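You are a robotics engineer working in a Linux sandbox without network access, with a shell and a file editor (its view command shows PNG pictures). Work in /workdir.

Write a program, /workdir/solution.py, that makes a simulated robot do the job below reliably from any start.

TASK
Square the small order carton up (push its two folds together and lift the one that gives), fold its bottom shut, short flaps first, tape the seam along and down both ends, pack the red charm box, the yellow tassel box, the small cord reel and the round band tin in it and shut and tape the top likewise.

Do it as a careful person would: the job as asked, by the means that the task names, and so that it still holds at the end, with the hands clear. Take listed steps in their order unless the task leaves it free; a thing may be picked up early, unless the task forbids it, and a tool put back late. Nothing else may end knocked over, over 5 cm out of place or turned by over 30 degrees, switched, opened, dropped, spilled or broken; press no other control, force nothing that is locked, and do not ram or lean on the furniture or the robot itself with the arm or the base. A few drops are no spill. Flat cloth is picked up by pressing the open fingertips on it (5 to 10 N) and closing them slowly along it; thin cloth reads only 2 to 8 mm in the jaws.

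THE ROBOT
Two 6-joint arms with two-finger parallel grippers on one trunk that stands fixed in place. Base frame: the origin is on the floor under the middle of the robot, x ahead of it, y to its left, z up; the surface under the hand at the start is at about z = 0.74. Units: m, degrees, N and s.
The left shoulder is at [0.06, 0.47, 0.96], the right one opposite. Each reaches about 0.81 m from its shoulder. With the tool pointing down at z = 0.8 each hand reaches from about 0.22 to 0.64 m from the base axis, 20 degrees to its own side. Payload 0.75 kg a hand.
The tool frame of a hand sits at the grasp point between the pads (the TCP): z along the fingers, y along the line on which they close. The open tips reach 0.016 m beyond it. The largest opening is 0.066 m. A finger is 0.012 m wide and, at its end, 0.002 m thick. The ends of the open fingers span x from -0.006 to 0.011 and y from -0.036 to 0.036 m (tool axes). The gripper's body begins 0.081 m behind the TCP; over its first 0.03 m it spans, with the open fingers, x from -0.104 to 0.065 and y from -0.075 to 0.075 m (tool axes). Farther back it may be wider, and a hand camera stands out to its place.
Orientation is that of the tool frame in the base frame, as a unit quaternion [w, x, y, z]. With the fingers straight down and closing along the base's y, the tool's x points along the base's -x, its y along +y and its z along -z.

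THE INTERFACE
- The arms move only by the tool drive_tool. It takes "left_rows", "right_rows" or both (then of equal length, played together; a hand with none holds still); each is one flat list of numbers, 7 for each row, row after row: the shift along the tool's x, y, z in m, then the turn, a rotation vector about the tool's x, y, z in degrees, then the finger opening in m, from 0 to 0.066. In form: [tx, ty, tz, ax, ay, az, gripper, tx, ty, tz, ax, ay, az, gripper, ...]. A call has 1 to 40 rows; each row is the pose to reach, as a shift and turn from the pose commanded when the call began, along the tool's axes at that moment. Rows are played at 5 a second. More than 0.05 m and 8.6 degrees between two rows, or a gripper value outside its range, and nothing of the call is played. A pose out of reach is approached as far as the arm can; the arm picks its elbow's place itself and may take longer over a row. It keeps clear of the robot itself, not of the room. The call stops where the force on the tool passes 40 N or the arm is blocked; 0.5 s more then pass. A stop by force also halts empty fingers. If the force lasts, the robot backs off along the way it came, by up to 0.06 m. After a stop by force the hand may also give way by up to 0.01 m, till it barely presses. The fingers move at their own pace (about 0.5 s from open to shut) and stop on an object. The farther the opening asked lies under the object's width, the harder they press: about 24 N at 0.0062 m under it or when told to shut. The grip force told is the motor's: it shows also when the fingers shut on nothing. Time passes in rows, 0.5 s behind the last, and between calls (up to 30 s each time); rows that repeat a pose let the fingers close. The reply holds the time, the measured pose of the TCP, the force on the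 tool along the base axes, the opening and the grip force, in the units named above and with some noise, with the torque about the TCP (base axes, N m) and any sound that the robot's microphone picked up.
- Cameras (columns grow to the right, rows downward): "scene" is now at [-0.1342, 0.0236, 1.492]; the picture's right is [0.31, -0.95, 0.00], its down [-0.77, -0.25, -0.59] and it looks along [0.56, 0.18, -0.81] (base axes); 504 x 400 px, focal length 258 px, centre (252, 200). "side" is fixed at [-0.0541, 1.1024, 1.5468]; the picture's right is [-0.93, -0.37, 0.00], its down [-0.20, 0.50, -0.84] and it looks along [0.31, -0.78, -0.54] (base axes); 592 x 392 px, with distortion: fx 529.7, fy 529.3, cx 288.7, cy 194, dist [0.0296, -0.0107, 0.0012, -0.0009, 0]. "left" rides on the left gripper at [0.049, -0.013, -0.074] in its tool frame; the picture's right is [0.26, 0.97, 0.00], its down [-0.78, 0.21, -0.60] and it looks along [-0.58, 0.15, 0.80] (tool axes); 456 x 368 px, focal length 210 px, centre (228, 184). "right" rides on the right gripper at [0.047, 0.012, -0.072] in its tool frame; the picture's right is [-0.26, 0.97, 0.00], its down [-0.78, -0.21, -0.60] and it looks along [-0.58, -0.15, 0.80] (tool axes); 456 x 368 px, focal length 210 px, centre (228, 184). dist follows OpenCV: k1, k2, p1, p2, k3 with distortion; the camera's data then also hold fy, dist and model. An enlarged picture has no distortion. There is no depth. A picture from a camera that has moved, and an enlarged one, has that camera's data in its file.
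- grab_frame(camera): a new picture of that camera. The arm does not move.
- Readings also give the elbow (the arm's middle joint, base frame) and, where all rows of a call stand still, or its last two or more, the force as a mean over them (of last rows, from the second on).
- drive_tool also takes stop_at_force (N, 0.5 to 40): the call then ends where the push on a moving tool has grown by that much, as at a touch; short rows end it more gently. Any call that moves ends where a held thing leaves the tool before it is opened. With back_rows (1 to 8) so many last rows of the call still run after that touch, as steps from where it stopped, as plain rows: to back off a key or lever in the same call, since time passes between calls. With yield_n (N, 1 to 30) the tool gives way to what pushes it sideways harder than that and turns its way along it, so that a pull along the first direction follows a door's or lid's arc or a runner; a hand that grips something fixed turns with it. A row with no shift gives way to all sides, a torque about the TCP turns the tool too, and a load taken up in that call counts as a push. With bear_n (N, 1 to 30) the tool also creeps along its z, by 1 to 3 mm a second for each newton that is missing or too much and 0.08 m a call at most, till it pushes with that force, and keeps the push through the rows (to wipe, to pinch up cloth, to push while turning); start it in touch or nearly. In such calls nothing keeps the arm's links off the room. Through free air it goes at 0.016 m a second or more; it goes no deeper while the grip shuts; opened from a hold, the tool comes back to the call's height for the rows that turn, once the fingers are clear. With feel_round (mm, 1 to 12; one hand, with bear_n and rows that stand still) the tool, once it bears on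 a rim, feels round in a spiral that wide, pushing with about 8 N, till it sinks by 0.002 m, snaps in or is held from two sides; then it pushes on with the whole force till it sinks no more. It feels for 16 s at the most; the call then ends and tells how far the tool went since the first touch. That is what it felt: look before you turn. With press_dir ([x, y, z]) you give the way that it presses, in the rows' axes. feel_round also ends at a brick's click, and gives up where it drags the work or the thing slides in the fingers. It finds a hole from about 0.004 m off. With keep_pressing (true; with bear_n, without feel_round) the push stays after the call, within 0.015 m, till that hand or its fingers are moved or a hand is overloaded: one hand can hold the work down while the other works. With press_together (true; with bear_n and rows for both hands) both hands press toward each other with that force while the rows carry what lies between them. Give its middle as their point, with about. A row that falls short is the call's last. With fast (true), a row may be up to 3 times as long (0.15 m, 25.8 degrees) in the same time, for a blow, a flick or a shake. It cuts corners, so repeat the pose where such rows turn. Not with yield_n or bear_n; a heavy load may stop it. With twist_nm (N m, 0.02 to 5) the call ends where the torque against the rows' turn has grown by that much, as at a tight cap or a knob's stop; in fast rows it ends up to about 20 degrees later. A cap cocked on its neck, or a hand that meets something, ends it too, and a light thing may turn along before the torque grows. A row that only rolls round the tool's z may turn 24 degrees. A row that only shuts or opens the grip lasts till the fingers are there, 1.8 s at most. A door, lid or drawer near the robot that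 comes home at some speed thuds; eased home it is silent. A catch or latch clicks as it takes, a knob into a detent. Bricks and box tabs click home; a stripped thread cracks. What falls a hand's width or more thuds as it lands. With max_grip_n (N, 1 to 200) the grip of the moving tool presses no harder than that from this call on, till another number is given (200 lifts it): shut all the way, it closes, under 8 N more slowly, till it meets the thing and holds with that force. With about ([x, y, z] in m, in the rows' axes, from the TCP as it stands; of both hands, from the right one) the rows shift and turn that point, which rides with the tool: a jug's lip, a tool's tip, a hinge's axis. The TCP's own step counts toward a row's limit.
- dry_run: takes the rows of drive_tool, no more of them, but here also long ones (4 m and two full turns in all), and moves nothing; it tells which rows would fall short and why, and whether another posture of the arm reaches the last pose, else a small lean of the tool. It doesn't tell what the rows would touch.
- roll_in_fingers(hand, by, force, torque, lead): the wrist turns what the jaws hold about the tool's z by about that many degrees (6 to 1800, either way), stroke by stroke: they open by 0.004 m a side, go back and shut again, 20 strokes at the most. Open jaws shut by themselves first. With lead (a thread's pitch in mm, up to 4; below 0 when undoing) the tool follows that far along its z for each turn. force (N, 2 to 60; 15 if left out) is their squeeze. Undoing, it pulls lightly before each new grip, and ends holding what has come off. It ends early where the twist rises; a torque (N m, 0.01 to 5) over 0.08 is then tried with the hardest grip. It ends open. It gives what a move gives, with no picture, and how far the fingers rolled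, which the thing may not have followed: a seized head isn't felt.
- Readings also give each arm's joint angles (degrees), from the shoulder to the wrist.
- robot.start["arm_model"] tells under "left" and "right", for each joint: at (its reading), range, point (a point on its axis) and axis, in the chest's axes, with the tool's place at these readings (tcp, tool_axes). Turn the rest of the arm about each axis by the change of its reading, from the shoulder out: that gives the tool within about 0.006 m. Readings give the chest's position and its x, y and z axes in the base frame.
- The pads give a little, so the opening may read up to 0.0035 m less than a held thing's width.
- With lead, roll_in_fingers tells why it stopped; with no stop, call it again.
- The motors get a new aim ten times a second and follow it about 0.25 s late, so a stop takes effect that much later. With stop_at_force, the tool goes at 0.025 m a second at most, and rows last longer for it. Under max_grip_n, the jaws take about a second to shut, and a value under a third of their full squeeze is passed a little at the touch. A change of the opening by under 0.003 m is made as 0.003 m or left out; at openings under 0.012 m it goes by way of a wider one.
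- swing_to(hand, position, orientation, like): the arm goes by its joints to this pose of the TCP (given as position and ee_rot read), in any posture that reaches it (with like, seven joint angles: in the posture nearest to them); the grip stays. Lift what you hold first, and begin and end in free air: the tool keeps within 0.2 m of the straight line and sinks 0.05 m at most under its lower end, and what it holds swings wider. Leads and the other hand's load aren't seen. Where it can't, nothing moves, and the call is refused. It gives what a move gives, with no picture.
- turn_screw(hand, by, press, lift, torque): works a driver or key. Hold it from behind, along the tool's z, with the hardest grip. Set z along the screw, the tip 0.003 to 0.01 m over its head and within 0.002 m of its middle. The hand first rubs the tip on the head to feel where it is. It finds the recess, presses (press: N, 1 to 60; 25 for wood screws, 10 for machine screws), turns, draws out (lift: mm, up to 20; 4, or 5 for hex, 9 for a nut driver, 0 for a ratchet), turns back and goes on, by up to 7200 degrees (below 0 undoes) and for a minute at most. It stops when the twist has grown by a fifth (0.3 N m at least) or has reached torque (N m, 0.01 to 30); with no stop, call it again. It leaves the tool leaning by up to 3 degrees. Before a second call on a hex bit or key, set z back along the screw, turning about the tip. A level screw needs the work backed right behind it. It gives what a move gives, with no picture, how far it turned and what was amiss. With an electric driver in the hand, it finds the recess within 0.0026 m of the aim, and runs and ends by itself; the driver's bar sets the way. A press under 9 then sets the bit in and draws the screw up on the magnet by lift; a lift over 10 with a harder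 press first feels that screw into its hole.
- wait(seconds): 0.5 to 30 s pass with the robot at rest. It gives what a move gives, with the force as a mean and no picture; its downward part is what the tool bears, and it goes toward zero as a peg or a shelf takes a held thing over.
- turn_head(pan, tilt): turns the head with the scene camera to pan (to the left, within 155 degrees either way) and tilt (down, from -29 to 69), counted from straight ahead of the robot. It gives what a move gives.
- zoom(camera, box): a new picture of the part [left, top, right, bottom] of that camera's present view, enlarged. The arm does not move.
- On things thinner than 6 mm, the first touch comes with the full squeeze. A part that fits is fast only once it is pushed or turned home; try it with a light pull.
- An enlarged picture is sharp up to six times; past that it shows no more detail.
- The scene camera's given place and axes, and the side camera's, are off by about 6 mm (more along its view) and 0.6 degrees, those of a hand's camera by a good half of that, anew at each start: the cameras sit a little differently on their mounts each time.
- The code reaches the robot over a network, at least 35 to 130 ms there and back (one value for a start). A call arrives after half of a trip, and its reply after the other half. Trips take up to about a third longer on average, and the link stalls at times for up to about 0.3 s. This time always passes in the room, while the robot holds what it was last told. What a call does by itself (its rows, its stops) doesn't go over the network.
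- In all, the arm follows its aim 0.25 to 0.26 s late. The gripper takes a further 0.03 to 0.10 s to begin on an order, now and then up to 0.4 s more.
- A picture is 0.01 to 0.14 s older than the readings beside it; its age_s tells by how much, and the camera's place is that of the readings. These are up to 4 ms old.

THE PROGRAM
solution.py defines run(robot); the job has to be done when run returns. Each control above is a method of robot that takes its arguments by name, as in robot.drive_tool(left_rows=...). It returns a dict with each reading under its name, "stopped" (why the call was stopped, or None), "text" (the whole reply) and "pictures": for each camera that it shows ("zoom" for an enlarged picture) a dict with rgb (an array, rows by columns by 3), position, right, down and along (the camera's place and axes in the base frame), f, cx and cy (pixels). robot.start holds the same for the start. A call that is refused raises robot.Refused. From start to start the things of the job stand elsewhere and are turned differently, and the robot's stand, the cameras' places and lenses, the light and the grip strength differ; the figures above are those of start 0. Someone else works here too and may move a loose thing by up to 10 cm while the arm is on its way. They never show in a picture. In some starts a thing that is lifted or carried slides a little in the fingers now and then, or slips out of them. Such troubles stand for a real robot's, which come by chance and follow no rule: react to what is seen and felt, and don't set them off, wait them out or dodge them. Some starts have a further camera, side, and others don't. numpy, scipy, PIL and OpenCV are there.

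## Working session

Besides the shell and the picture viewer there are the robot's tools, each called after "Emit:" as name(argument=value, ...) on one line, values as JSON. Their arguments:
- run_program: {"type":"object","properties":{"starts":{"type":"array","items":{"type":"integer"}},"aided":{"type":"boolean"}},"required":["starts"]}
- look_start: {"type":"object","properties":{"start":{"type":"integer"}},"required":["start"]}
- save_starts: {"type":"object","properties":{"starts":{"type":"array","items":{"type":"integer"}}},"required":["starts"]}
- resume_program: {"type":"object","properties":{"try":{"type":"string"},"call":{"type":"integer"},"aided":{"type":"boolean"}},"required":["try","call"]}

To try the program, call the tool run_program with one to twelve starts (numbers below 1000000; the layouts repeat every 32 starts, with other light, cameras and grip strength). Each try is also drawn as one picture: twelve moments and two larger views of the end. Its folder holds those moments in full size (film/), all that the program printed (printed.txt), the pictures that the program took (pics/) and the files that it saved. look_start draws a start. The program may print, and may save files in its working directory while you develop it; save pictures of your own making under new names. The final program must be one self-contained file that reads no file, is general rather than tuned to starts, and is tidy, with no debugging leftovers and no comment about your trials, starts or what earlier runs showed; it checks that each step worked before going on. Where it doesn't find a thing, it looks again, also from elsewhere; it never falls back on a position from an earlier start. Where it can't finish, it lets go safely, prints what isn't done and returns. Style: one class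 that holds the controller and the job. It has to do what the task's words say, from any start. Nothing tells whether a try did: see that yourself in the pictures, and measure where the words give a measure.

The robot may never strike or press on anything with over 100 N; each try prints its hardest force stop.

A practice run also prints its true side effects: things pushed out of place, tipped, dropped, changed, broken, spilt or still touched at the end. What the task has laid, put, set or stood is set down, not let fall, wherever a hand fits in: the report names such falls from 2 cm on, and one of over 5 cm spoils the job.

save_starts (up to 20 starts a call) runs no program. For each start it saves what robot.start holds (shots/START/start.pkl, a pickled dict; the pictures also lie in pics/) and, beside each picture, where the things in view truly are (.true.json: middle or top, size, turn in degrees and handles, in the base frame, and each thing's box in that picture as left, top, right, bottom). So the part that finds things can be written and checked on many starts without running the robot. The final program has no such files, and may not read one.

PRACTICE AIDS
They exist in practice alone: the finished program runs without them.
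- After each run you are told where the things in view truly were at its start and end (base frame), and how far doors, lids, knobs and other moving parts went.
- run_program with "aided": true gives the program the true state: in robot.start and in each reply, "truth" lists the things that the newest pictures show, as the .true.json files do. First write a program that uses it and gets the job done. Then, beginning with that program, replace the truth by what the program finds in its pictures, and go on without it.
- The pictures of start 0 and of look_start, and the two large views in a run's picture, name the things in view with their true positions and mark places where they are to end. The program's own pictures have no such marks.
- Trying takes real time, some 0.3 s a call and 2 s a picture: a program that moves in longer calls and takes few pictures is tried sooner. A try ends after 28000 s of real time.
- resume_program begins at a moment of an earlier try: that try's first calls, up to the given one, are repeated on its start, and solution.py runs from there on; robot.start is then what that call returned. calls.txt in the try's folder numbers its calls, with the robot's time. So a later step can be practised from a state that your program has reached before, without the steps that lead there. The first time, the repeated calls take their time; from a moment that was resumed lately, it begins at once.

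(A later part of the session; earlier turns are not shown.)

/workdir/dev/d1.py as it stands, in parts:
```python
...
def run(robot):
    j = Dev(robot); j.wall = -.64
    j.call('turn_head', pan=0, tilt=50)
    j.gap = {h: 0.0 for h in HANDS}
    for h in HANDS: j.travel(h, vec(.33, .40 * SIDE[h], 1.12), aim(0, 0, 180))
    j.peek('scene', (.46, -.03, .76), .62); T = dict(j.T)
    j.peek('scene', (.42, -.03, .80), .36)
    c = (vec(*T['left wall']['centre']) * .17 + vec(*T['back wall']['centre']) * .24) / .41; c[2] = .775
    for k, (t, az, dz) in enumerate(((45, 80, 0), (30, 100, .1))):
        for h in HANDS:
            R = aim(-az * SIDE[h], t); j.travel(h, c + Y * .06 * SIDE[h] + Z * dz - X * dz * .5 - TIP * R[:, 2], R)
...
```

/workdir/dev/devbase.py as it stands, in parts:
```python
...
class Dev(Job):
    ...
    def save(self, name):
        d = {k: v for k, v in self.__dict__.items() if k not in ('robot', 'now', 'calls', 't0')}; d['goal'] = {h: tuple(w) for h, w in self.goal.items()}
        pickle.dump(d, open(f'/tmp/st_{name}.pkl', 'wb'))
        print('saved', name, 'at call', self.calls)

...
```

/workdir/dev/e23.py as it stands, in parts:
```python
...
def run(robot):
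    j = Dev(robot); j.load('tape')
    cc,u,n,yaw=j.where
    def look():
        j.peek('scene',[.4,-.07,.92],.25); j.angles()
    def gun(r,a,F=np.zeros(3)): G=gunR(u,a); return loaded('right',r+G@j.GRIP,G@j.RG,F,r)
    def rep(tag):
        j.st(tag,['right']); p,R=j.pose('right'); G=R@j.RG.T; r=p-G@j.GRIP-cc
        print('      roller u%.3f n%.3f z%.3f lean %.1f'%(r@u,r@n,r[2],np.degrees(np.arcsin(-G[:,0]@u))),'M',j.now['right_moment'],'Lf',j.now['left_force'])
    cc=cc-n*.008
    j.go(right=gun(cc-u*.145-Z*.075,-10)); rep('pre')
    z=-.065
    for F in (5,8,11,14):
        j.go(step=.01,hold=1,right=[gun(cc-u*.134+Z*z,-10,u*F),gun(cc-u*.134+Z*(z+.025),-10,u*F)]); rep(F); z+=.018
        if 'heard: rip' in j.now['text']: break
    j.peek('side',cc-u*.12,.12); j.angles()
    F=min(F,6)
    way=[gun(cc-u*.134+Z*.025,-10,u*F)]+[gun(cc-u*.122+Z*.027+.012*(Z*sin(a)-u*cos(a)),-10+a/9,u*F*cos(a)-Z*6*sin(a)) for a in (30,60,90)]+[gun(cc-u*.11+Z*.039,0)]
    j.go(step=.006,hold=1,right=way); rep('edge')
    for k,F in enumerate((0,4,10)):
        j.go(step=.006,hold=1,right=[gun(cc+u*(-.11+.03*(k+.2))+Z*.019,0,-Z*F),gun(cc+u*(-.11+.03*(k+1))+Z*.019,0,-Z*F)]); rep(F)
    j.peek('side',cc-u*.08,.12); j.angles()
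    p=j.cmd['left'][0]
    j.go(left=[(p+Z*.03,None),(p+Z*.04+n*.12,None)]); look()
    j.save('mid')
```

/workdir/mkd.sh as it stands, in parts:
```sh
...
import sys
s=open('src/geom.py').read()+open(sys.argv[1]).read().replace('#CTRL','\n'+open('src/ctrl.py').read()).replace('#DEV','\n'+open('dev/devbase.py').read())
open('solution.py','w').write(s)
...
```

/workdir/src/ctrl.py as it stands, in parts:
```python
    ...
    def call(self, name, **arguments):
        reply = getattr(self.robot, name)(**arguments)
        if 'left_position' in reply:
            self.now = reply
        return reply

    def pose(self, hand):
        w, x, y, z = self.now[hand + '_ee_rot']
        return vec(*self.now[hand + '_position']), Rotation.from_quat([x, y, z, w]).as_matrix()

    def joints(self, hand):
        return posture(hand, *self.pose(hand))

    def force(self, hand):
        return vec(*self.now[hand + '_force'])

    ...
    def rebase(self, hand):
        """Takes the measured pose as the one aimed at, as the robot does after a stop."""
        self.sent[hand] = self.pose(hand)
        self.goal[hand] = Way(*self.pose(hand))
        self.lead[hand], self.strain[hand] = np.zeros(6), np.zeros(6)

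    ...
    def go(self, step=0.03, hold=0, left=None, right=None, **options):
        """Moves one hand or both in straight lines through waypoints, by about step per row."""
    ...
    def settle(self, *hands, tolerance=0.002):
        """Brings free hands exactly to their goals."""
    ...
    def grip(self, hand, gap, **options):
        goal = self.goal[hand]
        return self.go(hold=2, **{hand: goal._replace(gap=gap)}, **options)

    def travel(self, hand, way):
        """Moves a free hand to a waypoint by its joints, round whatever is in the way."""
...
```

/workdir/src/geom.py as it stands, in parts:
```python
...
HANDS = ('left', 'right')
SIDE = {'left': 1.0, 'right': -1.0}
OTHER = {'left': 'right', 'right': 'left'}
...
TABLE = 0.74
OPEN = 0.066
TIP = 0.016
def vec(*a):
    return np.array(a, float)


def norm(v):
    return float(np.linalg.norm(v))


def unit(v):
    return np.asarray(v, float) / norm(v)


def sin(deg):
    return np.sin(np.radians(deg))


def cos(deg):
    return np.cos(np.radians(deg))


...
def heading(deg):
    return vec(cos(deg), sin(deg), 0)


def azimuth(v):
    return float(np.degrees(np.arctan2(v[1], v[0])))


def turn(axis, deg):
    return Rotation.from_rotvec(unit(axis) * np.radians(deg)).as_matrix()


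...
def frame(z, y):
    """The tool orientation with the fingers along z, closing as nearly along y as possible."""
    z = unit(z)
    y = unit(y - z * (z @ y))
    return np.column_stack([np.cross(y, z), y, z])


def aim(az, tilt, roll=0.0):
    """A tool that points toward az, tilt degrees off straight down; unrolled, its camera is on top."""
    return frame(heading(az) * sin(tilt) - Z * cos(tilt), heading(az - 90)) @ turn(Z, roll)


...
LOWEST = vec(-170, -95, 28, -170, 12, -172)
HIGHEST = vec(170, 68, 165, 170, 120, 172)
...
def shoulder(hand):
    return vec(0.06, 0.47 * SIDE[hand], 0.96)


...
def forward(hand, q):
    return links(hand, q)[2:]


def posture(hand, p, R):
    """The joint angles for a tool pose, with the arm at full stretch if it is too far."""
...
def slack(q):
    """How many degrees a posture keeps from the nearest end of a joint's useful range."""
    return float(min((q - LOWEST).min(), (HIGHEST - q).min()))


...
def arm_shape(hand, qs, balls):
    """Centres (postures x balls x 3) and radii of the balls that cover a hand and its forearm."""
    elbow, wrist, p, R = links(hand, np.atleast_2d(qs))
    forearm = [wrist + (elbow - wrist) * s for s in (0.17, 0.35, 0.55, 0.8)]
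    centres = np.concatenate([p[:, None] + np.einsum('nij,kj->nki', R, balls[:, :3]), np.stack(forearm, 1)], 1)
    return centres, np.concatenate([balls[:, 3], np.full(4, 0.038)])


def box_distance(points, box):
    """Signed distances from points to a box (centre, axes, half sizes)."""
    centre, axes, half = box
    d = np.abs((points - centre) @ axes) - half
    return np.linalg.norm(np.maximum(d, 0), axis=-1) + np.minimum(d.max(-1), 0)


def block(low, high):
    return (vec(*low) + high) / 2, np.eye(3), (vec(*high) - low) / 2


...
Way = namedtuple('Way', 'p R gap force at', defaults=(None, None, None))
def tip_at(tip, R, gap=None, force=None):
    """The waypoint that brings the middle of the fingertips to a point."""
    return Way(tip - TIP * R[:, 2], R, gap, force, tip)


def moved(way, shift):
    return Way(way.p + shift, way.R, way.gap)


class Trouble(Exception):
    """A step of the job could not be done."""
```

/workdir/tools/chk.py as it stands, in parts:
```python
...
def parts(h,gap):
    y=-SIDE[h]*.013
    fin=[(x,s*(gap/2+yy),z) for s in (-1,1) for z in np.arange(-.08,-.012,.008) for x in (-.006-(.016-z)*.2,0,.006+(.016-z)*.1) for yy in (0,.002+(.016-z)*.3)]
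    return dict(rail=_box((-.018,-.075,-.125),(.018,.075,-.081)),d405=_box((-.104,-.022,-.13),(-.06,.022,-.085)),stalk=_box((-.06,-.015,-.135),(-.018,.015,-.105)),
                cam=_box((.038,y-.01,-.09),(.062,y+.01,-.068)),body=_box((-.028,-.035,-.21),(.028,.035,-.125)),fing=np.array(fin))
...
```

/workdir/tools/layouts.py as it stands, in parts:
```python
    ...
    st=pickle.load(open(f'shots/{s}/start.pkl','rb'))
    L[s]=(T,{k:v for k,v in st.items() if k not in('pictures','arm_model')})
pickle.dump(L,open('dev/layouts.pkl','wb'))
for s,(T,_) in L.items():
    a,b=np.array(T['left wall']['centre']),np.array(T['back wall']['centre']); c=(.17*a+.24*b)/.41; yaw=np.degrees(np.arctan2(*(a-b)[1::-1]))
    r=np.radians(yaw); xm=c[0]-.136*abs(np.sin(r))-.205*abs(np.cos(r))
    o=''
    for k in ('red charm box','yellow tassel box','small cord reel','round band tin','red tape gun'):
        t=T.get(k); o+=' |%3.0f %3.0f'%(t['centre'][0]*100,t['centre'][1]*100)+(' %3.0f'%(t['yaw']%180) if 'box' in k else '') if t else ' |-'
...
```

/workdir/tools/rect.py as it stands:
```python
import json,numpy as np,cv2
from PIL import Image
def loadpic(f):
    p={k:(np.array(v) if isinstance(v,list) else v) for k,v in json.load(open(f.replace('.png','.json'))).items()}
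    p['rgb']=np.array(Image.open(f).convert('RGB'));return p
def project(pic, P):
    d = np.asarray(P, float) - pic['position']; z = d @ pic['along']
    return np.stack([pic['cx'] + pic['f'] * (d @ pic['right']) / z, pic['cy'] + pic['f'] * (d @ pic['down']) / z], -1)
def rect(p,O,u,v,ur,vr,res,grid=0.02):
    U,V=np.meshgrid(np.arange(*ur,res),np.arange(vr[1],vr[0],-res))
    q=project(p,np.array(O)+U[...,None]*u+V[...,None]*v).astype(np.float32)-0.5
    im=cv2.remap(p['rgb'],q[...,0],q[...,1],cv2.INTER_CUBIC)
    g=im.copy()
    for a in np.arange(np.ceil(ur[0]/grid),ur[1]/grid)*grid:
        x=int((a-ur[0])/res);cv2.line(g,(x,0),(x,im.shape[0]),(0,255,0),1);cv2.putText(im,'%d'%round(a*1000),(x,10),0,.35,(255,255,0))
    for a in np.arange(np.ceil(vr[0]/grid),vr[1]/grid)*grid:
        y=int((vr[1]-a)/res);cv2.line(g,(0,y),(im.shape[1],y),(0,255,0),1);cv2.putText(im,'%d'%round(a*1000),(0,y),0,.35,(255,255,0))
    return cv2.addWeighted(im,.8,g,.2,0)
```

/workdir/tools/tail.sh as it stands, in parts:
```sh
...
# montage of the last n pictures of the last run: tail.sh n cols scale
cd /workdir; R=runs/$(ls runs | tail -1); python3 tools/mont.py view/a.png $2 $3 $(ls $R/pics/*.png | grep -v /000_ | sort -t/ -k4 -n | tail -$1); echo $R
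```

```bash
cd /workdir
cat > src/job.py <<'E'


DOWN = aim(0, 0, 180)
FOLD = 0.205  # half the length of the flat carton
END, WALL = 0.122, 0.0868  # half the outer length and width of the squared carton
RIM = {'bottom': 0.927, 'top': 0.843}  # height of the walls' upper edge, by the side that is up
FOLDING_YAW, TAPING_YAW = 100.0, 148.0
RED, YELLOW, REEL, TIN, GUN = 'red charm box', 'yellow tassel box', 'small cord reel', 'round band tin', 'tape gun'
SIZE = {RED: vec(0.11, 0.052, 0.036), YELLOW: vec(0.125, 0.045, 0.032), REEL: vec(0.054, 0.054, 0.038),
        TIN: vec(0.054, 0.054, 0.03), GUN: vec(0.307, 0.125, 0.058)}
# The tape gun's axes run from handle to roller, to the left and up, as it lies on the table.
ROLLER = vec(0.1415, -0.053, 0)  # from the middle of the gun
HANDLE = vec(-0.0355, -0.017, 0)
GUN_TOOL = frame(vec(sin(50), 0, -cos(50)), -Y)  # the hand, once the gun has sagged against it
GUN_TCP = vec(-0.1866, 0.0353, -0.008)  # from the roller


class Job:
    """Squares, shuts, tapes and packs the carton. Its axes are u, along it to the left, and n, across it and away."""

    def __init__(self, robot):
        self.robot, self.now = robot, robot.start
        self.sent, self.goal, self.lead, self.strain = {}, {}, {}, {}
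        for hand in HANDS:
            self.rebase(hand)
        self.gap = {hand: OPEN for hand in HANDS}
        self.load = {hand: [] for hand in HANDS}
        self.stance, self.centre, self.yaw = 'flat', vec(0.42, 0, TABLE), 90.0
        self.things = {}  # middle and yaw of what lies on the table
        self.work_x = 0.385
#CTRL
    def obstacles(self):
        boxes = [block((0.15, -1, 0), (1.2, 1, TABLE)), block((-0.4, -0.7, 0), (0.18, 0.7, 0.83)),
                 block((0.62, -0.45, 0.7), (0.9, 0.35, 1.01)), block((0.6, 0.25, 0.7), (0.9, 0.65, 0.88)),
                 block((-0.5, -1.2, 0), (1.2, -0.66, 2))]
        half = {'flat': (FOLD, 0.137, 0.008), 'lying': (0.14, 0.137, 0.177)}.get(self.stance, (END, WALL + 0.01, RIM.get(self.stance, 0) + 0.087 - TABLE))
        boxes.append((vec(*self.centre[:2], TABLE), turn(Z, self.yaw), vec(*half)))
        return boxes + [(middle, turn(Z, yaw), SIZE[name] / 2) for name, (middle, yaw) in self.things.items()]

    def both(self, ways, **options):
        """Moves both hands through a list of (left, right) waypoints."""
        return self.go(left=[w[0] for w in ways], right=[w[1] for w in ways], **options)

    def off_goal(self, hand):
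        return norm(self.pose(hand)[0] - self.goal[hand].p)

    def park(self, *hands):
        for hand in hands:
            self.travel(hand, Way(vec(0.33, 0.4 * SIDE[hand], 1.12), DOWN))

    def approach(self, ways):
        for hand, way in zip(HANDS, ways):
            self.travel(hand, way)

    def at(self, along, across, up=0.0):
        return self.centre + heading(self.yaw) * along + heading(self.yaw - 90) * across + Z * up
#SEE
    # ---------------------------------------------------------------- squaring

    def pusher(self, tip, tilt, force=None):
        """The left fingertips, side by side against the left fold."""
        return tip_at(tip, turn(Z, self.yaw - 90) @ turn(X, -tilt) @ frame(-Z, X), 0.05, force)

    def lifter(self, tip, swivel, tilt, force=None):
        """The lower right fingertip against the right fold; unswivelled, the upper one reaches over the carton."""
        R = turn(Z, self.yaw - 90 + swivel) @ turn(X, tilt) @ DOWN
        return Way(tip - TIP * R[:, 2] + R[:, 1] * OPEN / 2 + heading(self.yaw) * 0.008 * sin(swivel), R, OPEN, force, tip)

    def lifter_tip(self):
        return self.tip('right') - self.pose('right')[1][:, 1] * OPEN / 2

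    def square(self):
        """Pushes the folds together, lifts the right one and bends the walls past square, so that they spring back to it."""
        def beside(up):
            return self.pusher(self.at(FOLD + 0.02, 0, up), 16), self.lifter(self.at(-FOLD - 0.015, 0, up), -85, 22)

        self.approach(beside(0.08))
        self.find_carton()
        self.both([beside(0.04), beside(0.015)])
        self.settle(*HANDS)
        self.both([beside(-0.01)], step=0.006, hold=2)
        ground = self.tip('left')[2] - TABLE, self.lifter_tip()[2] - TABLE
        if max(ground) > 0.016:
            raise Trouble('a fingertip did not get down to the table beside its fold')
        u = heading(self.yaw)
        self.both([(self.pusher(self.at(FOLD + 0.006, 0, ground[0]), 16, -20 * u - 3 * Z),
                    self.lifter(self.at(-FOLD, 0, ground[1]), -85, 22, 20 * u - 3 * Z))], step=0.006, hold=2)
        left, right = (self.tip('left') - self.centre) @ u, (self.lifter_tip() - self.centre) @ u + 0.008
        self.note('folds', left, right, ground)
        if abs(left - right - 2 * FOLD - 0.006) > 0.025:
            raise Trouble('the fingertips missed the folds')
        slide = np.clip(self.at(left - 0.125, 0)[1] - 0.01, 0, 0.18)

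        def opened(angle):
            shift = np.interp(angle, [22, 65], [0, -slide])
            tilt = np.interp(angle, [48, 85], [16, 46])
            across, down = unit(vec(0.24 + 0.17 * cos(angle), 0.17 * sin(angle)))
            push = min(20, 3.4 / (sin(angle) * across - cos(angle) * down))
            rise = 0.006 * (sin(tilt) - sin(16)) + np.interp(angle, [15, 25], [0, 0.002])
            fold = self.at(right + shift + 0.17 * (1 - cos(angle)), 0, ground[1] + 0.17 * sin(angle) + np.interp(angle, [40, 85], [0.002, -0.018]))
            return (self.pusher(self.at(left + shift, 0, ground[0] + rise), tilt, -push * across * u + Z * np.interp(angle, [15, 25], [-2, 0])),
                    self.lifter(fold, np.interp(angle, [25, 70], [-85, 0]), np.interp(angle, [60, 85], [22, 30]), push * (across * u - down * Z)))

        for angles in ((6, 12, 17, 22), (30, 40, 50), (60, 70, 78, 85)):
            self.both([opened(a) for a in angles], step=0.012, hold=1)
            self.note('opened', angles[-1])
            if max(map(self.off_goal, HANDS)) > 0.03:
                raise Trouble('a fingertip slipped off its fold')
        self.go(hold=7, right=self.goal['right'], bear_n=8, press_dir=list(self.sent['right'][1].T @ -Z), keep_pressing=True)
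        self.go(step=0.02, left=[moved(self.goal['left'], shift) for shift in (0.02 * u + 0.015 * Z, 0.13 * u + 0.2 * Z)])
        self.rebase('right')
        corner = self.lifter_tip() + 0.005 * u
        height = corner[2] - TABLE - 0.002

        def leaning(angle, up):
            return self.lifter(corner - u * height * cos(angle) + Z * (height * (sin(angle) - 1) + up), 0, np.interp(angle, [114, 140], [30, 35]))

        self.go(step=0.01, hold=1, right=[leaning(a, -0.004) for a in (96, 102, 108, 114, 122, 130, 140, 150)])
        self.note('leaning')
        self.call('wait', seconds=10)
        self.go(step=0.015, right=[leaning(a, 0.01) for a in range(140, 60, -10)] + [moved(leaning(70, 0.05), -0.05 * u)])
        self.stance, self.centre = 'lying', self.at(left - slide - 0.11, 0, 0.0885)
        self.find_carton()

    # ---------------------------------------------------------------- carrying the carton

    @staticmethod
    def clamp(middle, yaw, roll, tilt, force=0.0, out=0.0):
        """Two left fingertips, which roll with the carton, against one end, and the shut right ones as a pivot against the other."""
        u = heading(yaw)
        return (tip_at(middle + u * (END + 0.003 + out), turn(u, roll) @ aim(yaw + 180, tilt, 180), 0.06, -force * u),
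                tip_at(middle - u * (END + 0.003 + out), aim(min(yaw, 115), 50, 180), 0.0, force * u))

    def carry(self, poses):
        """Clamps the carton by its ends, takes it through poses (middle, yaw, roll, tilt) and lets go."""
        first, last = poses[0], poses[-1]
        self.approach(self.clamp(first[0] + 0.03 * Z, *first[1:], out=0.04))
        self.both([self.clamp(*first, out=0.02)])
        self.settle(*HANDS)
        self.both([self.clamp(*first, 10)], step=0.005, hold=2)
        self.note('clamped')
        if abs(norm(self.tip('left') - self.tip('right')) - 2 * END - 0.006) > 0.025:
            raise Trouble('the hands missed the ends of the carton')
        path = [[a + (b - a) * s for a, b in zip(*pair)] for pair in zip(poses, poses[1:]) for s in np.arange(1, 7) / 6]
        self.both([self.clamp(*pose, 10) for pose in path], step=0.02, hold=1)
        self.note('carried')
        self.both([self.clamp(last[0] - 0.005 * Z, *last[1:], 4)], step=0.005, hold=2)
        self.both([self.clamp(*last, out=0.01), self.clamp(*last, out=0.03), self.clamp(last[0] + 0.03 * Z, *last[1:], out=0.045)], step=0.012)

    def set_down(self, stance, y, yaw):
        self.stance, self.centre, self.yaw = stance, vec(self.work_x, y, RIM[stance]), yaw
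        self.find_carton()

    def stand_up(self):
        """Rolls the lying carton a quarter turn onto its top flaps."""
        start, end = self.at(0, 0, 0.035), vec(self.work_x, -0.01, 0.877) + heading(FOLDING_YAW - 90) * 0.035
        self.carry([(start, self.yaw, -90, 90), (start + 0.13 * Z, self.yaw, -90, 90), (end + 0.09 * Z, FOLDING_YAW, 0, 80),
                    (end, FOLDING_YAW, 0, 70)])
        self.set_down('bottom', -0.01, FOLDING_YAW)

    def swivel(self):
        """Slides the carton round to where the tape gun reaches both its ends."""
        start = self.at(0, 0, -0.025)
        self.carry([(start, self.yaw, 0, 55), (vec(self.work_x, -0.07, start[2]), TAPING_YAW, 0, 45)])
        self.set_down(self.stance, -0.07, TAPING_YAW)

    def turn_over(self):
        """Turns the carton from its top flaps onto its taped bottom."""
        start, end = self.at(0, 0, -0.07), vec(self.work_x, -0.01, 0.813)
        high = vec(0.385, -0.01, 0.96)
        self.carry([(start, self.yaw, 0, 55), (start + 0.05 * Z, self.yaw, 0, 55), (high, FOLDING_YAW, 0, 90),
                    (high, FOLDING_YAW, 180, 90), (end + 0.08 * Z, FOLDING_YAW, 180, 125), (end, FOLDING_YAW, 180, 125)])
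        self.set_down('top', -0.01, FOLDING_YAW)

    # ---------------------------------------------------------------- flaps

    def fold_short_flaps(self):
        """Each hand braces an end wall with one finger and bends its flap in with the other, far enough for it to stay flat."""
        def astride(hand, tilt, gap, out, up):
            R = aim(self.yaw + 90 + 90 * SIDE[hand], tilt, -90)
            return tip_at(self.at(SIDE[hand] * (END + out), 0, up) + R[:, 1] * np.sign(R[2, 1]) * gap / 2, R, gap)

        def pair(*pose):
            return [astride(hand, *pose) for hand in HANDS]

        self.approach(pair(50, OPEN, 0.035, 0.03))
        bent = pair(35, OPEN, 0.004, -0.04)
        self.both([pair(50, OPEN, 0.004, -0.012), bent], step=0.012, hold=1)
        self.note('shorts in')
        free = HANDS if self.stance == 'bottom' else ('right',)  # the packed things lie under the left top flap
        for gap in (0.045, 0.02):
            for _ in range(2):
                if not self.go(step=0.008, hold=4, **{hand: astride(hand, 28, gap, 0.003, -0.05) for hand in free}):
                    break
        self.note('shorts bent')
        self.call('wait', seconds=12)
        self.both([bent, pair(50, OPEN, 0.01, 0), pair(50, OPEN, 0.04, 0.03)], step=0.015)
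        self.find_carton()

    def on_flap(self, side, along, angle, R, force=0.0, radius=0.062, out=0.003):
        """Shut fingertips on the outer face of the far (side 1) or near (-1) long flap, folded in by this angle."""
        outward = side * heading(self.yaw - 90)
        edge, face = Z * cos(angle) - outward * sin(angle), outward * cos(angle) + Z * sin(angle)
        return tip_at(self.at(along, side * WALL, 0.002) + edge * radius + face * out, R, 0.0, -face * force)

    def fold_near_flap(self):
        """The left fingers, astride the far flap, brace the carton and keep the left short flap down."""
        def hold(up, out, force=0.0):
            return tip_at(self.at(0.075, WALL + out - 0.025, up), aim(self.yaw + 180, 55, 180), 0.05, -force * heading(self.yaw - 90) - 0.5 * force * Z)

        def push(angle, force=0.0, out=0.003):
            return self.on_flap(-1, 0.06, angle, aim(self.yaw - 60, np.interp(angle, [0, 90], [55, 40]), 180), force, out=out)

        start = 0 if self.stance == 'bottom' else -50
        self.approach((moved(hold(0.07, 0.02), 0.08 * heading(self.yaw)), push(start, out=0.035)))
        self.go(step=0.012, left=[hold(0.07, 0.02), hold(0, 0.015), hold(-0.006, 0.002)])
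        self.note('held')
        self.both([(hold(-0.006, 0.002, 6 * cos(a)), push(a, 6)) for a in range(start, 90, 10)] + [(hold(-0.006, 0.002), push(90, 9))], step=0.012, hold=2)
        self.note('near down')
        self.call('wait', seconds=12)
        self.go(step=0.015, right=[push(a, out=0.008) for a in (75, 60, 45)] + [push(30, out=0.04)])
        self.go(step=0.015, left=[hold(0, 0.015), hold(0.06, 0.02), moved(hold(0.08, 0.02), 0.08 * heading(self.yaw))])
        self.find_carton()

    def fold_far_flap(self):
        def push(angle, force=0.0, out=0.003):
            return self.on_flap(1, 0.03, angle, aim(-88, np.interp(angle, [0, 90], [58, 42]), 180), force, out=out)

        def brace(force=0.0, out=0.003):
            return self.on_flap(-1, 0.03, 0, aim(80, 62), force, -0.012, out)

        self.approach((push(0, out=0.03), brace(out=0.03)))
        self.both([(push(a, 6), brace(6 * cos(a))) for a in range(0, 90, 10)] + [(push(90, 9), brace())], step=0.012, hold=2)
        self.note('far down')
        self.call('wait', seconds=12)
        self.both([(push(a, out=0.008), brace(out=0.01)) for a in (75, 60, 45)] + [(push(30, out=0.05), brace(out=0.04))], step=0.015)
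        self.find_carton()

    def hold_flaps_shut(self):
        """The open left fingers come down on both sprung long flaps and press them flat."""
        def tent(angle, force=0.0, up=0.0):
            return tip_at(self.at(0.05, 0, 0.004 + 0.064 * cos(angle) + up), aim(self.yaw + 180, 32, 180), min(OPEN, 2 * (WALL - 0.064 * sin(angle))), -force * Z)

        self.travel('left', tent(50, up=0.07))
        self.go(left=tent(50, up=0.035))
        self.settle('left')
        self.go(step=0.008, hold=1, left=[tent(*pose) for pose in ((50, 0), (60, 3), (75, 6), (90, 10), (90, 14))])
        self.note('tent')
        self.find_carton()

    def flare_near_flap(self):
        """Bends the near top flap outward, to make room for a hand in the carton."""
        n = heading(self.yaw - 90)

        def brace(up, out, force=0.0):
            return tip_at(self.at(0.02, WALL - 0.004 - out + 0.025, up), aim(self.yaw + 180, 8, 180), 0.05, force * n)

        def pull(angle, force=0.0, radius=0.062, out=0.008):
            return self.on_flap(-1, 0.01, -angle, aim(self.yaw - 20, 25, 180), -force, radius, -out)

        self.approach((brace(0.12, 0.022), pull(0, radius=0.125, out=0.03)))
        self.both([(brace(0.015, 0.022), pull(0, out=0.03)), (brace(0.015, 0), pull(0, out=0.014))], step=0.015)
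        self.both([(brace(0.015, 0, 5), pull(a, 5, 0.062 + a * 1e-4, 0.006)) for a in range(10, 90, 10)], step=0.012, hold=2)
        self.note('flared')
        self.call('wait', seconds=12)
        self.go(step=0.015, right=[pull(a, out=0.012) for a in (65, 50, 35)] + [pull(15, radius=0.13)])
        self.go(left=[brace(0.015, 0.02), brace(0.13, 0.02)])
        self.find_carton()

    # ---------------------------------------------------------------- taping

    def gun_grasp(self, up=0.0, gap=0.045):
        """The hand over the gun's handle, turned off it as little as the wrist's range demands."""
        middle, yaw = self.things[GUN]
        tip = vec(*middle[:2], TABLE + 0.01) + turn(Z, yaw) @ HANDLE
        for twist in (0, 3, -3, 6, -6, 9, -9, 12):
            R = turn(Z, yaw + twist) @ turn(X, 0.6 * twist) @ frame(vec(sin(22), 0, -cos(22)), -Y)
            if min(slack(posture('right', *tip_at(tip + z * Z, R)[:2])) for z in (0, 0.15)) > 4:
                break
        return tip_at(tip + up * Z, R, gap)

    def take_gun(self):
        self.find(GUN)
        self.travel('right', self.gun_grasp(0.09))
        self.find(GUN, 'right')
        self.go(right=self.gun_grasp(0.05))
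        self.settle('right')
        self.go(step=0.015, right=self.gun_grasp())
        self.settle('right')
        self.grip('right', 0.0, max_grip_n=200)
        self.call('wait', seconds=1)
        self.note('gun gripped')
        if not 0.014 < self.width('right') < 0.026:
            raise Trouble("the hand missed the tape gun's handle")
        self.go(step=0.02, hold=3, right=self.gun_grasp(0.17, 0.0))
        self.gun_place = self.things.pop(GUN)
        self.load['right'] = [[*GUN_TOOL.T @ (vec(*ball[:3]) - GUN_TCP), ball[3]]
                              for ball in ((0, 0, 0, 0.035), (-0.05, 0.02, 0, 0.04), (-0.107, 0.062, 0, 0.06), (-0.28, 0.036, 0, 0.025))]
        self.gun_tcp = GUN_TCP

    def return_gun(self):
        self.things[GUN] = self.gun_place
        path = [self.gun_grasp(*pose) for pose in ((0.17, 0.0), (0.002, 0.0), (0.002, 0.05), (0.1, 0.05))]
        del self.things[GUN]
        self.travel('right', path[0])
        self.go(step=0.012, hold=2, right=path[1])
        self.go(hold=3, right=path[2])
        self.go(step=0.02, right=path[3])
        self.things[GUN], self.load['right'] = self.gun_place, []

    def roller_at(self, along, up, lean, force=(0, 0)):
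        """The gun with its roller in the plane of the seam, leaning toward u and pushing with a force along u and up."""
        u = heading(self.yaw)
        nose, side = -Z * cos(lean) - u * sin(lean), np.cross(Z, u)
        G = np.column_stack([nose, np.cross(side, nose), side])
        roller = self.at(along, 0, up)
        return Way(roller + G @ self.gun_tcp, G @ GUN_TOOL, 0.0, force[0] * u + force[1] * Z, roller)

    def roll(self, *poses):
        self.go(step=0.01, hold=1, right=[self.roller_at(*pose) for pose in poses])
        self.note('roll', poses[-1][:2], 'heard: rip' in self.now['text'])
        return 'heard: rip' in self.now['text']

    def tape(self):
        """Lays the tape up the far end, along the seam and down the near end, then draws the gun away to part it."""
        self.travel('right', self.roller_at(-0.175, -0.04, -5))
        self.find_roller()
        self.go(right=self.roller_at(-0.155, -0.062, -5))
        self.settle('right')
        self.roll((-0.134, -0.062, -5, (8, 0)), (-0.134, 0, -3, (8, 0)), (-0.134, 0.02, 0, (4, 0)), (-0.13, 0.045, 3))
        self.roll((-0.115, 0.04, 3), (-0.11, 0.015, 0, (0, -9)), (-0.025, 0.015, 0, (2, -7)))
        edge = tip_at(self.at(0, 0.075, 0.003), aim(-88, 45, 180), 0.0, -12 * Z)
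        self.go(left=moved(self.goal['left'], 0.05 * Z + 0.02 * heading(self.yaw)))
        self.travel('left', moved(edge, 0.035 * Z))
        self.go(step=0.01, hold=1, left=edge)
        self.roll(*[(along, 0.015, lean, (2, -8)) for along, lean in ((0, 5), (0.05, 12), (0.112, 20))])
        self.roll((0.135, 0.02, 30), (0.145, 0.01, 58), (0.14, -0.008, 60), (0.134, -0.012, 60, (-8, 0)), (0.134, -0.06, 60, (-8, 0)))
        self.roll((0.165, -0.045, 50), (0.185, 0.06, 25), (0.15, 0.12, 20))
        self.go(left=moved(edge, 0.06 * Z))

    def shut(self):
        self.fold_short_flaps()
        self.fold_near_flap()
        self.swivel()
        self.fold_far_flap()
        self.hold_flaps_shut()
        self.take_gun()
        self.tape()
        self.park('left')
        self.return_gun()
        self.find_carton()

    # ---------------------------------------------------------------- the things to pack

    def grasp(self, name):
        """The hand that takes a thing, and its waypoint: across a box, or leaning toward a round thing."""
        middle, yaw = self.things[name]
        hand = 'left' if name in (RED, YELLOW) else 'right'
        p, outward = vec(*middle[:2], TABLE + 0.024), azimuth(middle - shoulder(hand))
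        if hand == 'right':
            options = [aim(outward + twist, 32, 180) for twist in (0, 20, -20, 40, -40, 60, -60)]
        else:
            options = [turn(heading(outward - 90), lean) @ frame(-Z, heading(yaw + side)) for lean in (0, 6, 12, 18) for side in (90, -90)]
        return hand, Way(p, max(options, key=lambda R: min(3, *(slack(posture(hand, p + z * Z, R)) for z in (0, 0.08)))), OPEN)

    def pick(self, name):
        self.find(name)
        hand, way = self.grasp(name)
        self.travel(hand, moved(way, 0.08 * Z))
        self.find(name, hand)
        hand, way = self.grasp(name)
        self.go(**{hand: moved(way, 0.045 * Z)})
        self.settle(hand)
        self.go(step=0.012, **{hand: way})
        self.note('at', name)
        self.grip(hand, 0.0, max_grip_n=12)
        self.call('wait', seconds=1)
        self.note('gripped', name)
        if abs(self.width(hand) - SIZE[name][1]) > 0.007:
            raise Trouble(f'the hand missed the {name}')
        self.go(step=0.02, **{hand: moved(self.goal[hand], 0.08 * Z)})
        del self.things[name]
        self.load[hand] = [[x, 0, 0.005, 0.032] for x in np.linspace(-1, 1, 3) * (SIZE[name][0] - 0.05) / 2]
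        return hand, way.R

    def pack(self, name):
        """The boxes go side by side at the left end, and the round things on top of the red one."""
        hand, taken = self.pick(name)
        self.find_carton()
        u = heading(self.yaw)
        along, across, base, lean = {YELLOW: (0.03, 0.04, 0, 22), RED: (0.03, -0.028, 0, -8), TIN: (0.06, -0.028, 0.036, 0), REEL: (0.001, -0.028, 0.036, 0)}[name]
        pitch = np.degrees(np.arctan2(taken[2, 0], -taken[2, 2]))
        R = turn(u, -lean) @ aim(self.yaw + (180 if hand == 'left' else 0), -pitch, 180)
        way = Way(self.at(along, across, -0.0955 + base + 0.024 + SIZE[name][1] / 2 * sin(abs(lean))), R, 0.0)
        above = moved(way, 0.19 * Z - 0.015 * heading(self.yaw - 90))
        self.travel(hand, above)
        self.go(step=0.02, **{hand: moved(way, 0.04 * Z)})
        self.settle(hand)
        self.go(step=0.008, hold=1, **{hand: moved(way, -0.002 * Z)})
        self.note('placed', name)
        self.grip(hand, min(OPEN, SIZE[name][1] + 0.012))
        self.load[hand] = []
        self.go(step=0.015, **{hand: [Way(way.p + 0.04 * Z, R), Way(above.p, R)]})

    def run(self):
        self.call('turn_head', pan=0, tilt=50)
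        self.survey()
        self.work_x = np.clip(self.centre[0] - 0.03, 0.375, 0.42)
        self.park(*HANDS)
        self.square()
        self.stand_up()
        self.shut()
        self.turn_over()
        self.flare_near_flap()
        self.park('right')
        self.pack(YELLOW)
        self.pack(RED)
        self.park('left')
        self.pack(TIN)
        self.pack(REEL)
        self.shut()
        self.park(*HANDS)
E
cat > tools/offline.py <<'E'
"""kinematic check of the job on the saved layouts: offline.py [layouts]"""
import sys,pickle,inspect,re
src=open('src/geom.py').read()+open('src/job.py').read().replace('#CTRL','\n'+open('src/ctrl.py').read()).replace('#SEE','')
exec(src); exec(open('tools/chk.py').read())
LAY=pickle.load(open('dev/layouts.pkl','rb'))
STEPS=('square','stand_up','swivel','turn_over','fold_short_flaps','fold_near_flap','fold_far_flap','hold_flaps_shut','flare_near_flap','take_gun','tape','return_gun','pack','pick','park','make_room','move_aside')
class R0:
    def __init__(s,st): s.start=dict(st)
class Off(Job):
    def __init__(s,k):
        s.T,st=LAY[k]; super().__init__(R0(st)); s.log={}; s.w={}; s.k=k
    def call(s,name,**kw): return s.now
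    def note(s,*a): pass
    def play(s,tracks,**kw):
        for h in tracks:
            g=s.goal[h]; x,y,z,w=Rotation.from_matrix(g.R).as_quat(); s.now[h+'_position']=g.p; s.now[h+'_ee_rot']=[w,x,y,z]; s.gap[h]=tracks[h][-1][2]; s.sent[h]=g[:2]
    def width(s,h):
        f=inspect.stack()[1].frame.f_locals
        return SIZE[f['name']][1] if 'name' in f else .02
    def command(s,h,before,q,strain):
        f=sys._getframe(); names=[]
        while f: names.append(f.f_code.co_name); f=f.f_back
        step=[n for n in names if n in STEPS][0]; tr='travel' in names
        s.log.setdefault((s.stance[0]+':'+step+('/t' if tr else ''),h),[]).append((q,s.gap[h],list(s.load[h]),dict(s.things),s.joints(OTHER[h])))
        return forward(h,q)
    def survey(s):
        a,b=vec(*s.T['left wall']['centre']),vec(*s.T['back wall']['centre']); s.centre=vec(*((.17*a+.24*b)/.41)[:2],TABLE); s.yaw=azimuth(a-b)
        for n in (RED,YELLOW,REEL,TIN): s.things[n]=vec(*s.T[n]['centre']),s.T[n]['yaw']
        g=s.T.get('red tape gun',{'centre':[s.centre[0]+.03,min(s.centre[1]-.39,-.33),.769],'yaw':(s.k*7)%19-8}); s.things[GUN]=vec(*g['centre']),g['yaw']
    def find_carton(s): pass
    def find(s,*a): pass
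    def find_roller(s): pass
FIX=dict(table=block((.1,-1,0),(1,1,.74)),plat=block((-.4,-1,0),(.18,1,.83)),leaf=block((.6,-.45,.7),(.9,.3,1.0)))
out={}
for k in [int(a) for a in sys.argv[1:]] or [k for k in range(32) if k!=27]:
    j=Off(k)
    try: j.run()
    except Trouble as e: print(k,'TROUBLE',e,[f.name for f in __import__('traceback').extract_tb(sys.exc_info()[2])][2:],j.stance)
    for (tag,h),rows in j.log.items():
        o=out.setdefault((tag,h),{})
        def put(key,v):
            if key not in o or v<o[key][0]: o[key]=(v,k)
        for q,gap,load,things,qo in rows[::2]+rows[-1:]:
            d=np.minimum(q-LOWEST,HIGHEST-q); put('q%d'%(d.argmin()+1),d.min())
            p,R=forward(h,q)
            if not hasattr(j,'P'): j.P={g:np.vstack([v[::2] for n,v in parts(g,.05).items() if n!='fing']) for g in HANDS}
            C=p+j.P[h]@R.T; c,r=arm_shape(h,q,np.array(load+[[0,0,-.2,.035]]))
            for n,b in list(FIX.items())+[(n.split()[-2][:4],(m,turn(Z,y),SIZE[n]/2)) for n,(m,y) in things.items()]:
                put(n,1000*min(box_distance(C,b).min(),(box_distance(c[0],b)-r)[(len(load) if n=='table' else 0):].min()))
for (tag,h),o in out.items():
    bad=' '.join('%s=%.0f(%d)'%(n,v,k) for n,(v,k) in o.items() if v<(3 if n[0]=='q' else 15))
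    if bad: print(tag,h[0],bad)
E
time python3 tools/offline.py 0 3 7 11 24 2>&1 | tail -40
```

```text
0 TROUBLE the left hand cannot reach its place ['shut', 'fold_short_flaps', 'approach', 'travel'] bottom
3 TROUBLE the left hand cannot reach its place ['shut', 'fold_short_flaps', 'approach', 'travel'] bottom
7 TROUBLE the left hand cannot reach its place ['shut', 'fold_short_flaps', 'approach', 'travel'] bottom
11 TROUBLE the left hand cannot reach its place ['stand_up', 'carry', 'approach', 'travel'] lying
24 TROUBLE the left hand cannot reach its place ['shut', 'fold_short_flaps', 'approach', 'travel'] bottom
f:square/t l leaf=-35(11)
f:square l table=8(0) leaf=-66(11) char=8(7) tass=-13(24) q2=-1(11) q3=-4(11)
f:square r q5=3(24) leaf=14(24) q6=-2(11)
l:stand_up l char=13(7) q6=-2(0)
real	0m2.427s
user	0m2.185s
sys	0m0.142s
```

```bash
cd /workdir && python3 - <<'E'
s=open('tools/offline.py').read()
s=s.replace("    def find_carton(s): pass","""    def travel(s,h,way):
        try: super().travel(h,way)
        except Trouble as e:
            f=[x.function for x in inspect.stack() if x.function in STEPS][0]; ERR.setdefault((s.stance,f,str(e)),[]).append((s.k,posture(h,way.p,way.R).round().astype(int).tolist()))
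            s.goal[h]=way; s.play({h:[(0,0,way.gap or 0)]})
    def find_carton(s): pass""").replace("class R0","ERR={}\nclass R0").replace("for (tag,h),o in out.items():","for k,v in ERR.items(): print(k,len(v),v[:2])\nfor (tag,h),o in out.items():")
s=s.replace("put('q%d'%(d.argmin()+1),d.min())","put('q%d'%(d.argmin()+1),d.min()) if d.min()>=3 or not put('q%d'%(d.argmin()+1),d.min()) else 0; o.setdefault('_',{}).setdefault('q%d'%(d.argmin()+1),{})[round(d.min(),6),k]=q")
s=s.replace("for n,(v,k) in o.items() if v<(3 if n[0]=='q' else 15))","+(str(Q[n][round(v,6),k].round().astype(int).tolist()).replace(' ','') if n[0]=='q' else '') for n,(v,k) in o.items() if v<(1 if n[0]=='q' else 12))").replace("    bad=' '","    Q=o.pop('_'); bad=' '")
open('tools/offline.py','w').write(s)
E
time python3 tools/offline.py 0 3 7 11 24 2>&1 | tail -60
```

```text
('bottom', 'fold_short_flaps', 'the left hand cannot reach its place') 5 [(0, [-32, 3, 114, -59, 41, 176]), (3, [-31, 6, 110, -58, 43, 177])]
('top', 'flare_near_flap', 'the left hand cannot reach its place') 5 [(0, [-45, 58, 12, -5, 103, 34]), (3, [-44, 59, 12, -5, 103, 35])]
('top', 'pack', 'the left hand cannot reach its place') 3 [(3, [-53, 52, 25, -7, 107, 25]), (11, [-53, 52, 25, -7, 107, 25])]
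('lying', 'stand_up', 'the left hand cannot reach its place') 1 [(11, [-10, 74, 34, -86, 102, -162])]
('bottom', 'tape', 'the right hand has no free way') 1 [(24, [19, 39, 38, 28, 74, -38])]
f:square/t l leaf=-35(11)
f:square l table=8(0) leaf=-66(11) char=8(7) tass=-13(24) q2=-1(11)[-20,69,45,-48,75,109] q3=-4(11)[-8,67,24,-47,108,91]
f:square r q6=-2(11)[39,18,119,-33,35,-174]
l:stand_up l q2=-1(11)[-14,69,41,-87,98,-159] leaf=-60(11) q6=-2(0)[-25,25,120,-109,55,-174]
b:fold_short_flaps l q6=-1(0)[-32,2,115,-59,42,173]
b:fold_near_flap/t l q6=-0(0)[-30,1,116,-55,45,172]
b:swivel l q5=-8(3)[-58,11,120,-173,4,173] q4=-3(0)[-73,17,109,-173,29,173]
b:swivel r leaf=-69(3) q3=-4(3)[16,68,24,51,104,-88]
b:fold_far_flap/t r q3=-9(3)[15,61,19,51,104,-89] leaf=-4(3)
b:tape/t r leaf=-72(3) q6=1(11)[-11,-38,106,7,91,171]
b:tape r q3=-4(3)[77,28,24,-27,91,2] leaf=-72(3)
b:return_gun/t r leaf=-34(3)
b:return_gun r leaf=-34(3) band=4(7)
b:turn_over/t r leaf=-59(3)
b:turn_over l char=10(7) q6=-2(0)[-28,20,131,171,72,-174] q4=-1(0)[-32,26,122,171,39,-39]
b:turn_over r leaf=-62(3)
t:flare_near_flap l q3=-4(0)[-45,58,24,-5,104,34]
t:pick/t l q3=-15(24)[-42,55,13,-5,104,30] leaf=-62(7)
t:pick l leaf=-65(7)
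t:pack/t l leaf=-35(7)
t:pack l q3=-3(3)[-53,52,25,-7,107,25]
t:pick/t r leaf=-21(3)
t:pick r leaf=-30(24) tape=-6(7)
t:pack/t r leaf=-20(11)
t:fold_short_flaps l q6=-2(0)[-39,24,111,-65,28,-174]
t:swivel l plat=3(7) q6=-1(7)[-55,21,130,-169,22,173] q4=-3(0)[-73,28,112,-173,25,173]
t:swivel r leaf=-77(3)
t:fold_far_flap/t r leaf=-62(3) tape=2(0)
t:fold_far_flap r tape=-5(0)
t:take_gun/t r tape=7(0)
t:tape/t r leaf=-89(3) q6=1(11)[-11,-38,106,7,91,171]
t:tape r plat=5(7) leaf=-72(3)
t:return_gun/t r leaf=-34(3)
t:return_gun r leaf=-34(3)
real	0m42.172s
user	0m41.337s
sys	0m0.084s
```

```bash
cd /workdir && cat > /tmp/r.py <<'E'
exec(open('tools/rect.py').read())
ims=[]
for s in (11,17,30,7,24,3,4,27):
    p=loadpic(f'shots/{s}/pics/000_scene.png')
    im=rect(p,(0,0,.74),np.array([0,-1.,0]),np.array([1.,0,0]),(-.55,.7),(.1,.95),.0034,.1)
    cv2.putText(im,str(s),(150,240),0,.6,(255,0,0),2); ims.append(im)
Image.fromarray(np.vstack([np.hstack(ims[:4]),np.hstack(ims[4:])])).save('view/a.png')
E
python3 /tmp/r.py
```

```text
(no output)
```

View /workdir/view/a.png

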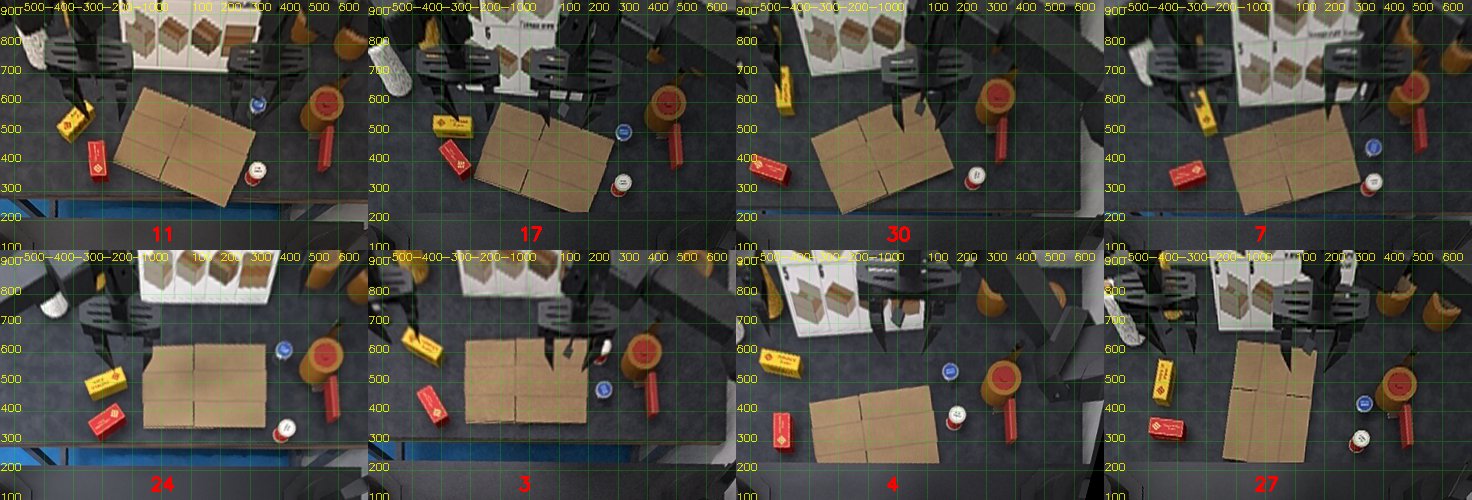

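```bash
cd /workdir && cat > /tmp/s.py <<'E'
import sys; sys.argv=['x']; s=open('tools/offline.py').read(); exec(s[:s.index('out={}')]); exec(open('tools/rect.py').read())
print([j['range'] for j in pickle.load(open('shots/0/start.pkl','rb'))['arm_model']['left']['joints']])
p=loadpic('shots/0/pics/000_scene.png')
def ray(u,v): return p['along']+p['right']*(u-p['cx'])/p['f']+p['down']*(v-p['cy'])/p['f']
r=ray(273,55); print('topleft', [np.round(p['position']+r*(z-p['position'][2])/r[2],3).tolist() for z in (.95,1.0)]); r=ray(267,128); print(np.round(p['position']+r*(.74-p['position'][2])/r[2],3).tolist())
def Q(h,w): return str(posture(h,w.p,w.R).round().astype(int).tolist()).replace(' ','')
for x in (.375,.40):
  for t in (25,35,70,80): print('swivel',x,t,*[Q('left',Job.clamp(vec(x,y,z),yaw,0,t)[0]) for y,z,yaw in ((-.01,.9,100),(-.07,.9,148),(-.07,.82,148))])
for yaw in (85,100):
  for sg in (1,-1): print('flip',yaw,sg,*[Q('left',Job.clamp(vec(.385,.02,z),yaw,sg*r,t)[0]) for z,r,t in ((.96,0,90),(.96,180,90),(.89,180,125),(.813,180,125))])
for yaw in (70,90,110):
  for r in (-90,90): print('stand',yaw,r,*[Q('left',Job.clamp(vec(.44,.02,z),y,rr,t)[0]) for z,y,rr,t in ((.86,yaw,r,90),(.98,yaw,r,90),(.97,100,r+90,90),(.877,100,r+90,70 if r<0 else 110))])
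E
python3 /tmp/s.py
```

```text
Traceback (most recent call last):
  File "/tmp/s.py", line 2, in <module>
    print([j['range'] for j in pickle.load(open('shots/0/start.pkl','rb'))['arm_model']['left']['joints']])
                               ~~~~~~~~~~~~~~~~~~~~~~~~~~~~~~~~~~~~~~~~~~~~~~~~~~~~~~~~~~~~~~~~^^^^^^^^^^
KeyError: 'joints'
```

```bash
cd /workdir && sed -i "s/^print(\[j\['range'\].*/m=pickle.load(open('shots\/0\/start.pkl','rb'))['arm_model']['left']; print([(k,v) for k,v in m.items() if k=='range'] or [j['range'] for v in m.values() if isinstance(v,list) for j in v if isinstance(j,dict)])/" /tmp/s.py && python3 /tmp/s.py
```

```text
[('range', [[-175.0, 175.0], [-104.0, 70.0], [0.0, 0.0], [2.0, 178.0], [-175.0, 175.0], [-105.0, 126.0], [-175.0, 175.0]])]
topleft [[1.015, 0.299, 0.95], [0.909, 0.273, 1.0]]
[0.787, 0.251, 0.74]
swivel 0.375 25 [-44,12,107,-22,43,50] [-73,22,91,21,49,-52] [-73,30,96,27,38,-60]
swivel 0.375 35 [-41,10,114,-40,34,69] [-76,20,99,37,41,-68] [-76,29,103,49,32,-83]
swivel 0.375 70 [-31,17,131,-116,52,150] [-84,25,116,107,51,-140] [-84,38,115,116,55,-154]
swivel 0.375 80 [-30,23,133,-124,65,160] [-85,30,118,117,63,-151] [-85,44,114,121,68,-161]
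swivel 0.4 25 [-41,15,102,-22,45,52] [-70,24,89,20,49,-49] [-70,31,93,25,38,-55]
swivel 0.4 35 [-38,13,110,-40,37,70] [-72,21,97,36,40,-64] [-72,29,101,48,30,-78]
swivel 0.4 70 [-29,19,127,-112,52,147] [-80,25,116,111,49,-141] [-80,38,114,119,54,-154]
swivel 0.4 80 [-28,25,128,-120,65,157] [-82,30,117,121,60,-152] [-82,44,114,125,66,-162]
flip 85 1 [-17,27,116,-100,83,144] [-17,27,116,-100,83,-36] [-23,21,112,-73,55,-58] [-23,32,113,-81,52,-44]
flip 85 -1 [-17,27,116,-100,83,144] [-17,27,116,-100,83,-36] [-23,21,112,-73,55,-58] [-23,32,113,-81,52,-44]
flip 100 1 [-23,18,134,-120,75,156] [-23,18,134,-120,75,-24] [-29,11,128,-92,39,-52] [-29,25,129,-109,42,-30]
flip 100 -1 [-23,18,134,-120,75,156] [-23,18,134,-120,75,-24] [-29,11,128,-92,39,-52] [-29,25,129,-109,42,-30]
stand 70 -90 [-15,60,72,-86,94,-138] [-15,45,75,-87,95,-150] [-20,22,123,-115,74,149] [-21,26,121,-106,56,146]
stand 70 90 [-15,60,72,-86,94,42] [-15,45,75,-87,95,30] [-20,22,123,-115,74,-31] [-21,26,121,-106,56,-34]
stand 90 -90 [-16,46,107,-104,83,-117] [-16,27,110,-102,79,-132] [-20,22,123,-115,74,149] [-21,26,121,-106,56,146]
stand 90 90 [-16,46,107,-104,83,63] [-16,27,110,-102,79,48] [-20,22,123,-115,74,-31] [-21,26,121,-106,56,-34]
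stand 110 -90 [-26,39,130,-136,82,-98] [-26,15,133,-131,68,-113] [-20,22,123,-115,74,149] [-21,26,121,-106,56,146]
stand 110 90 [-26,39,130,-136,82,82] [-26,15,133,-131,68,67] [-20,22,123,-115,74,-31] [-21,26,121,-106,56,-34]
```

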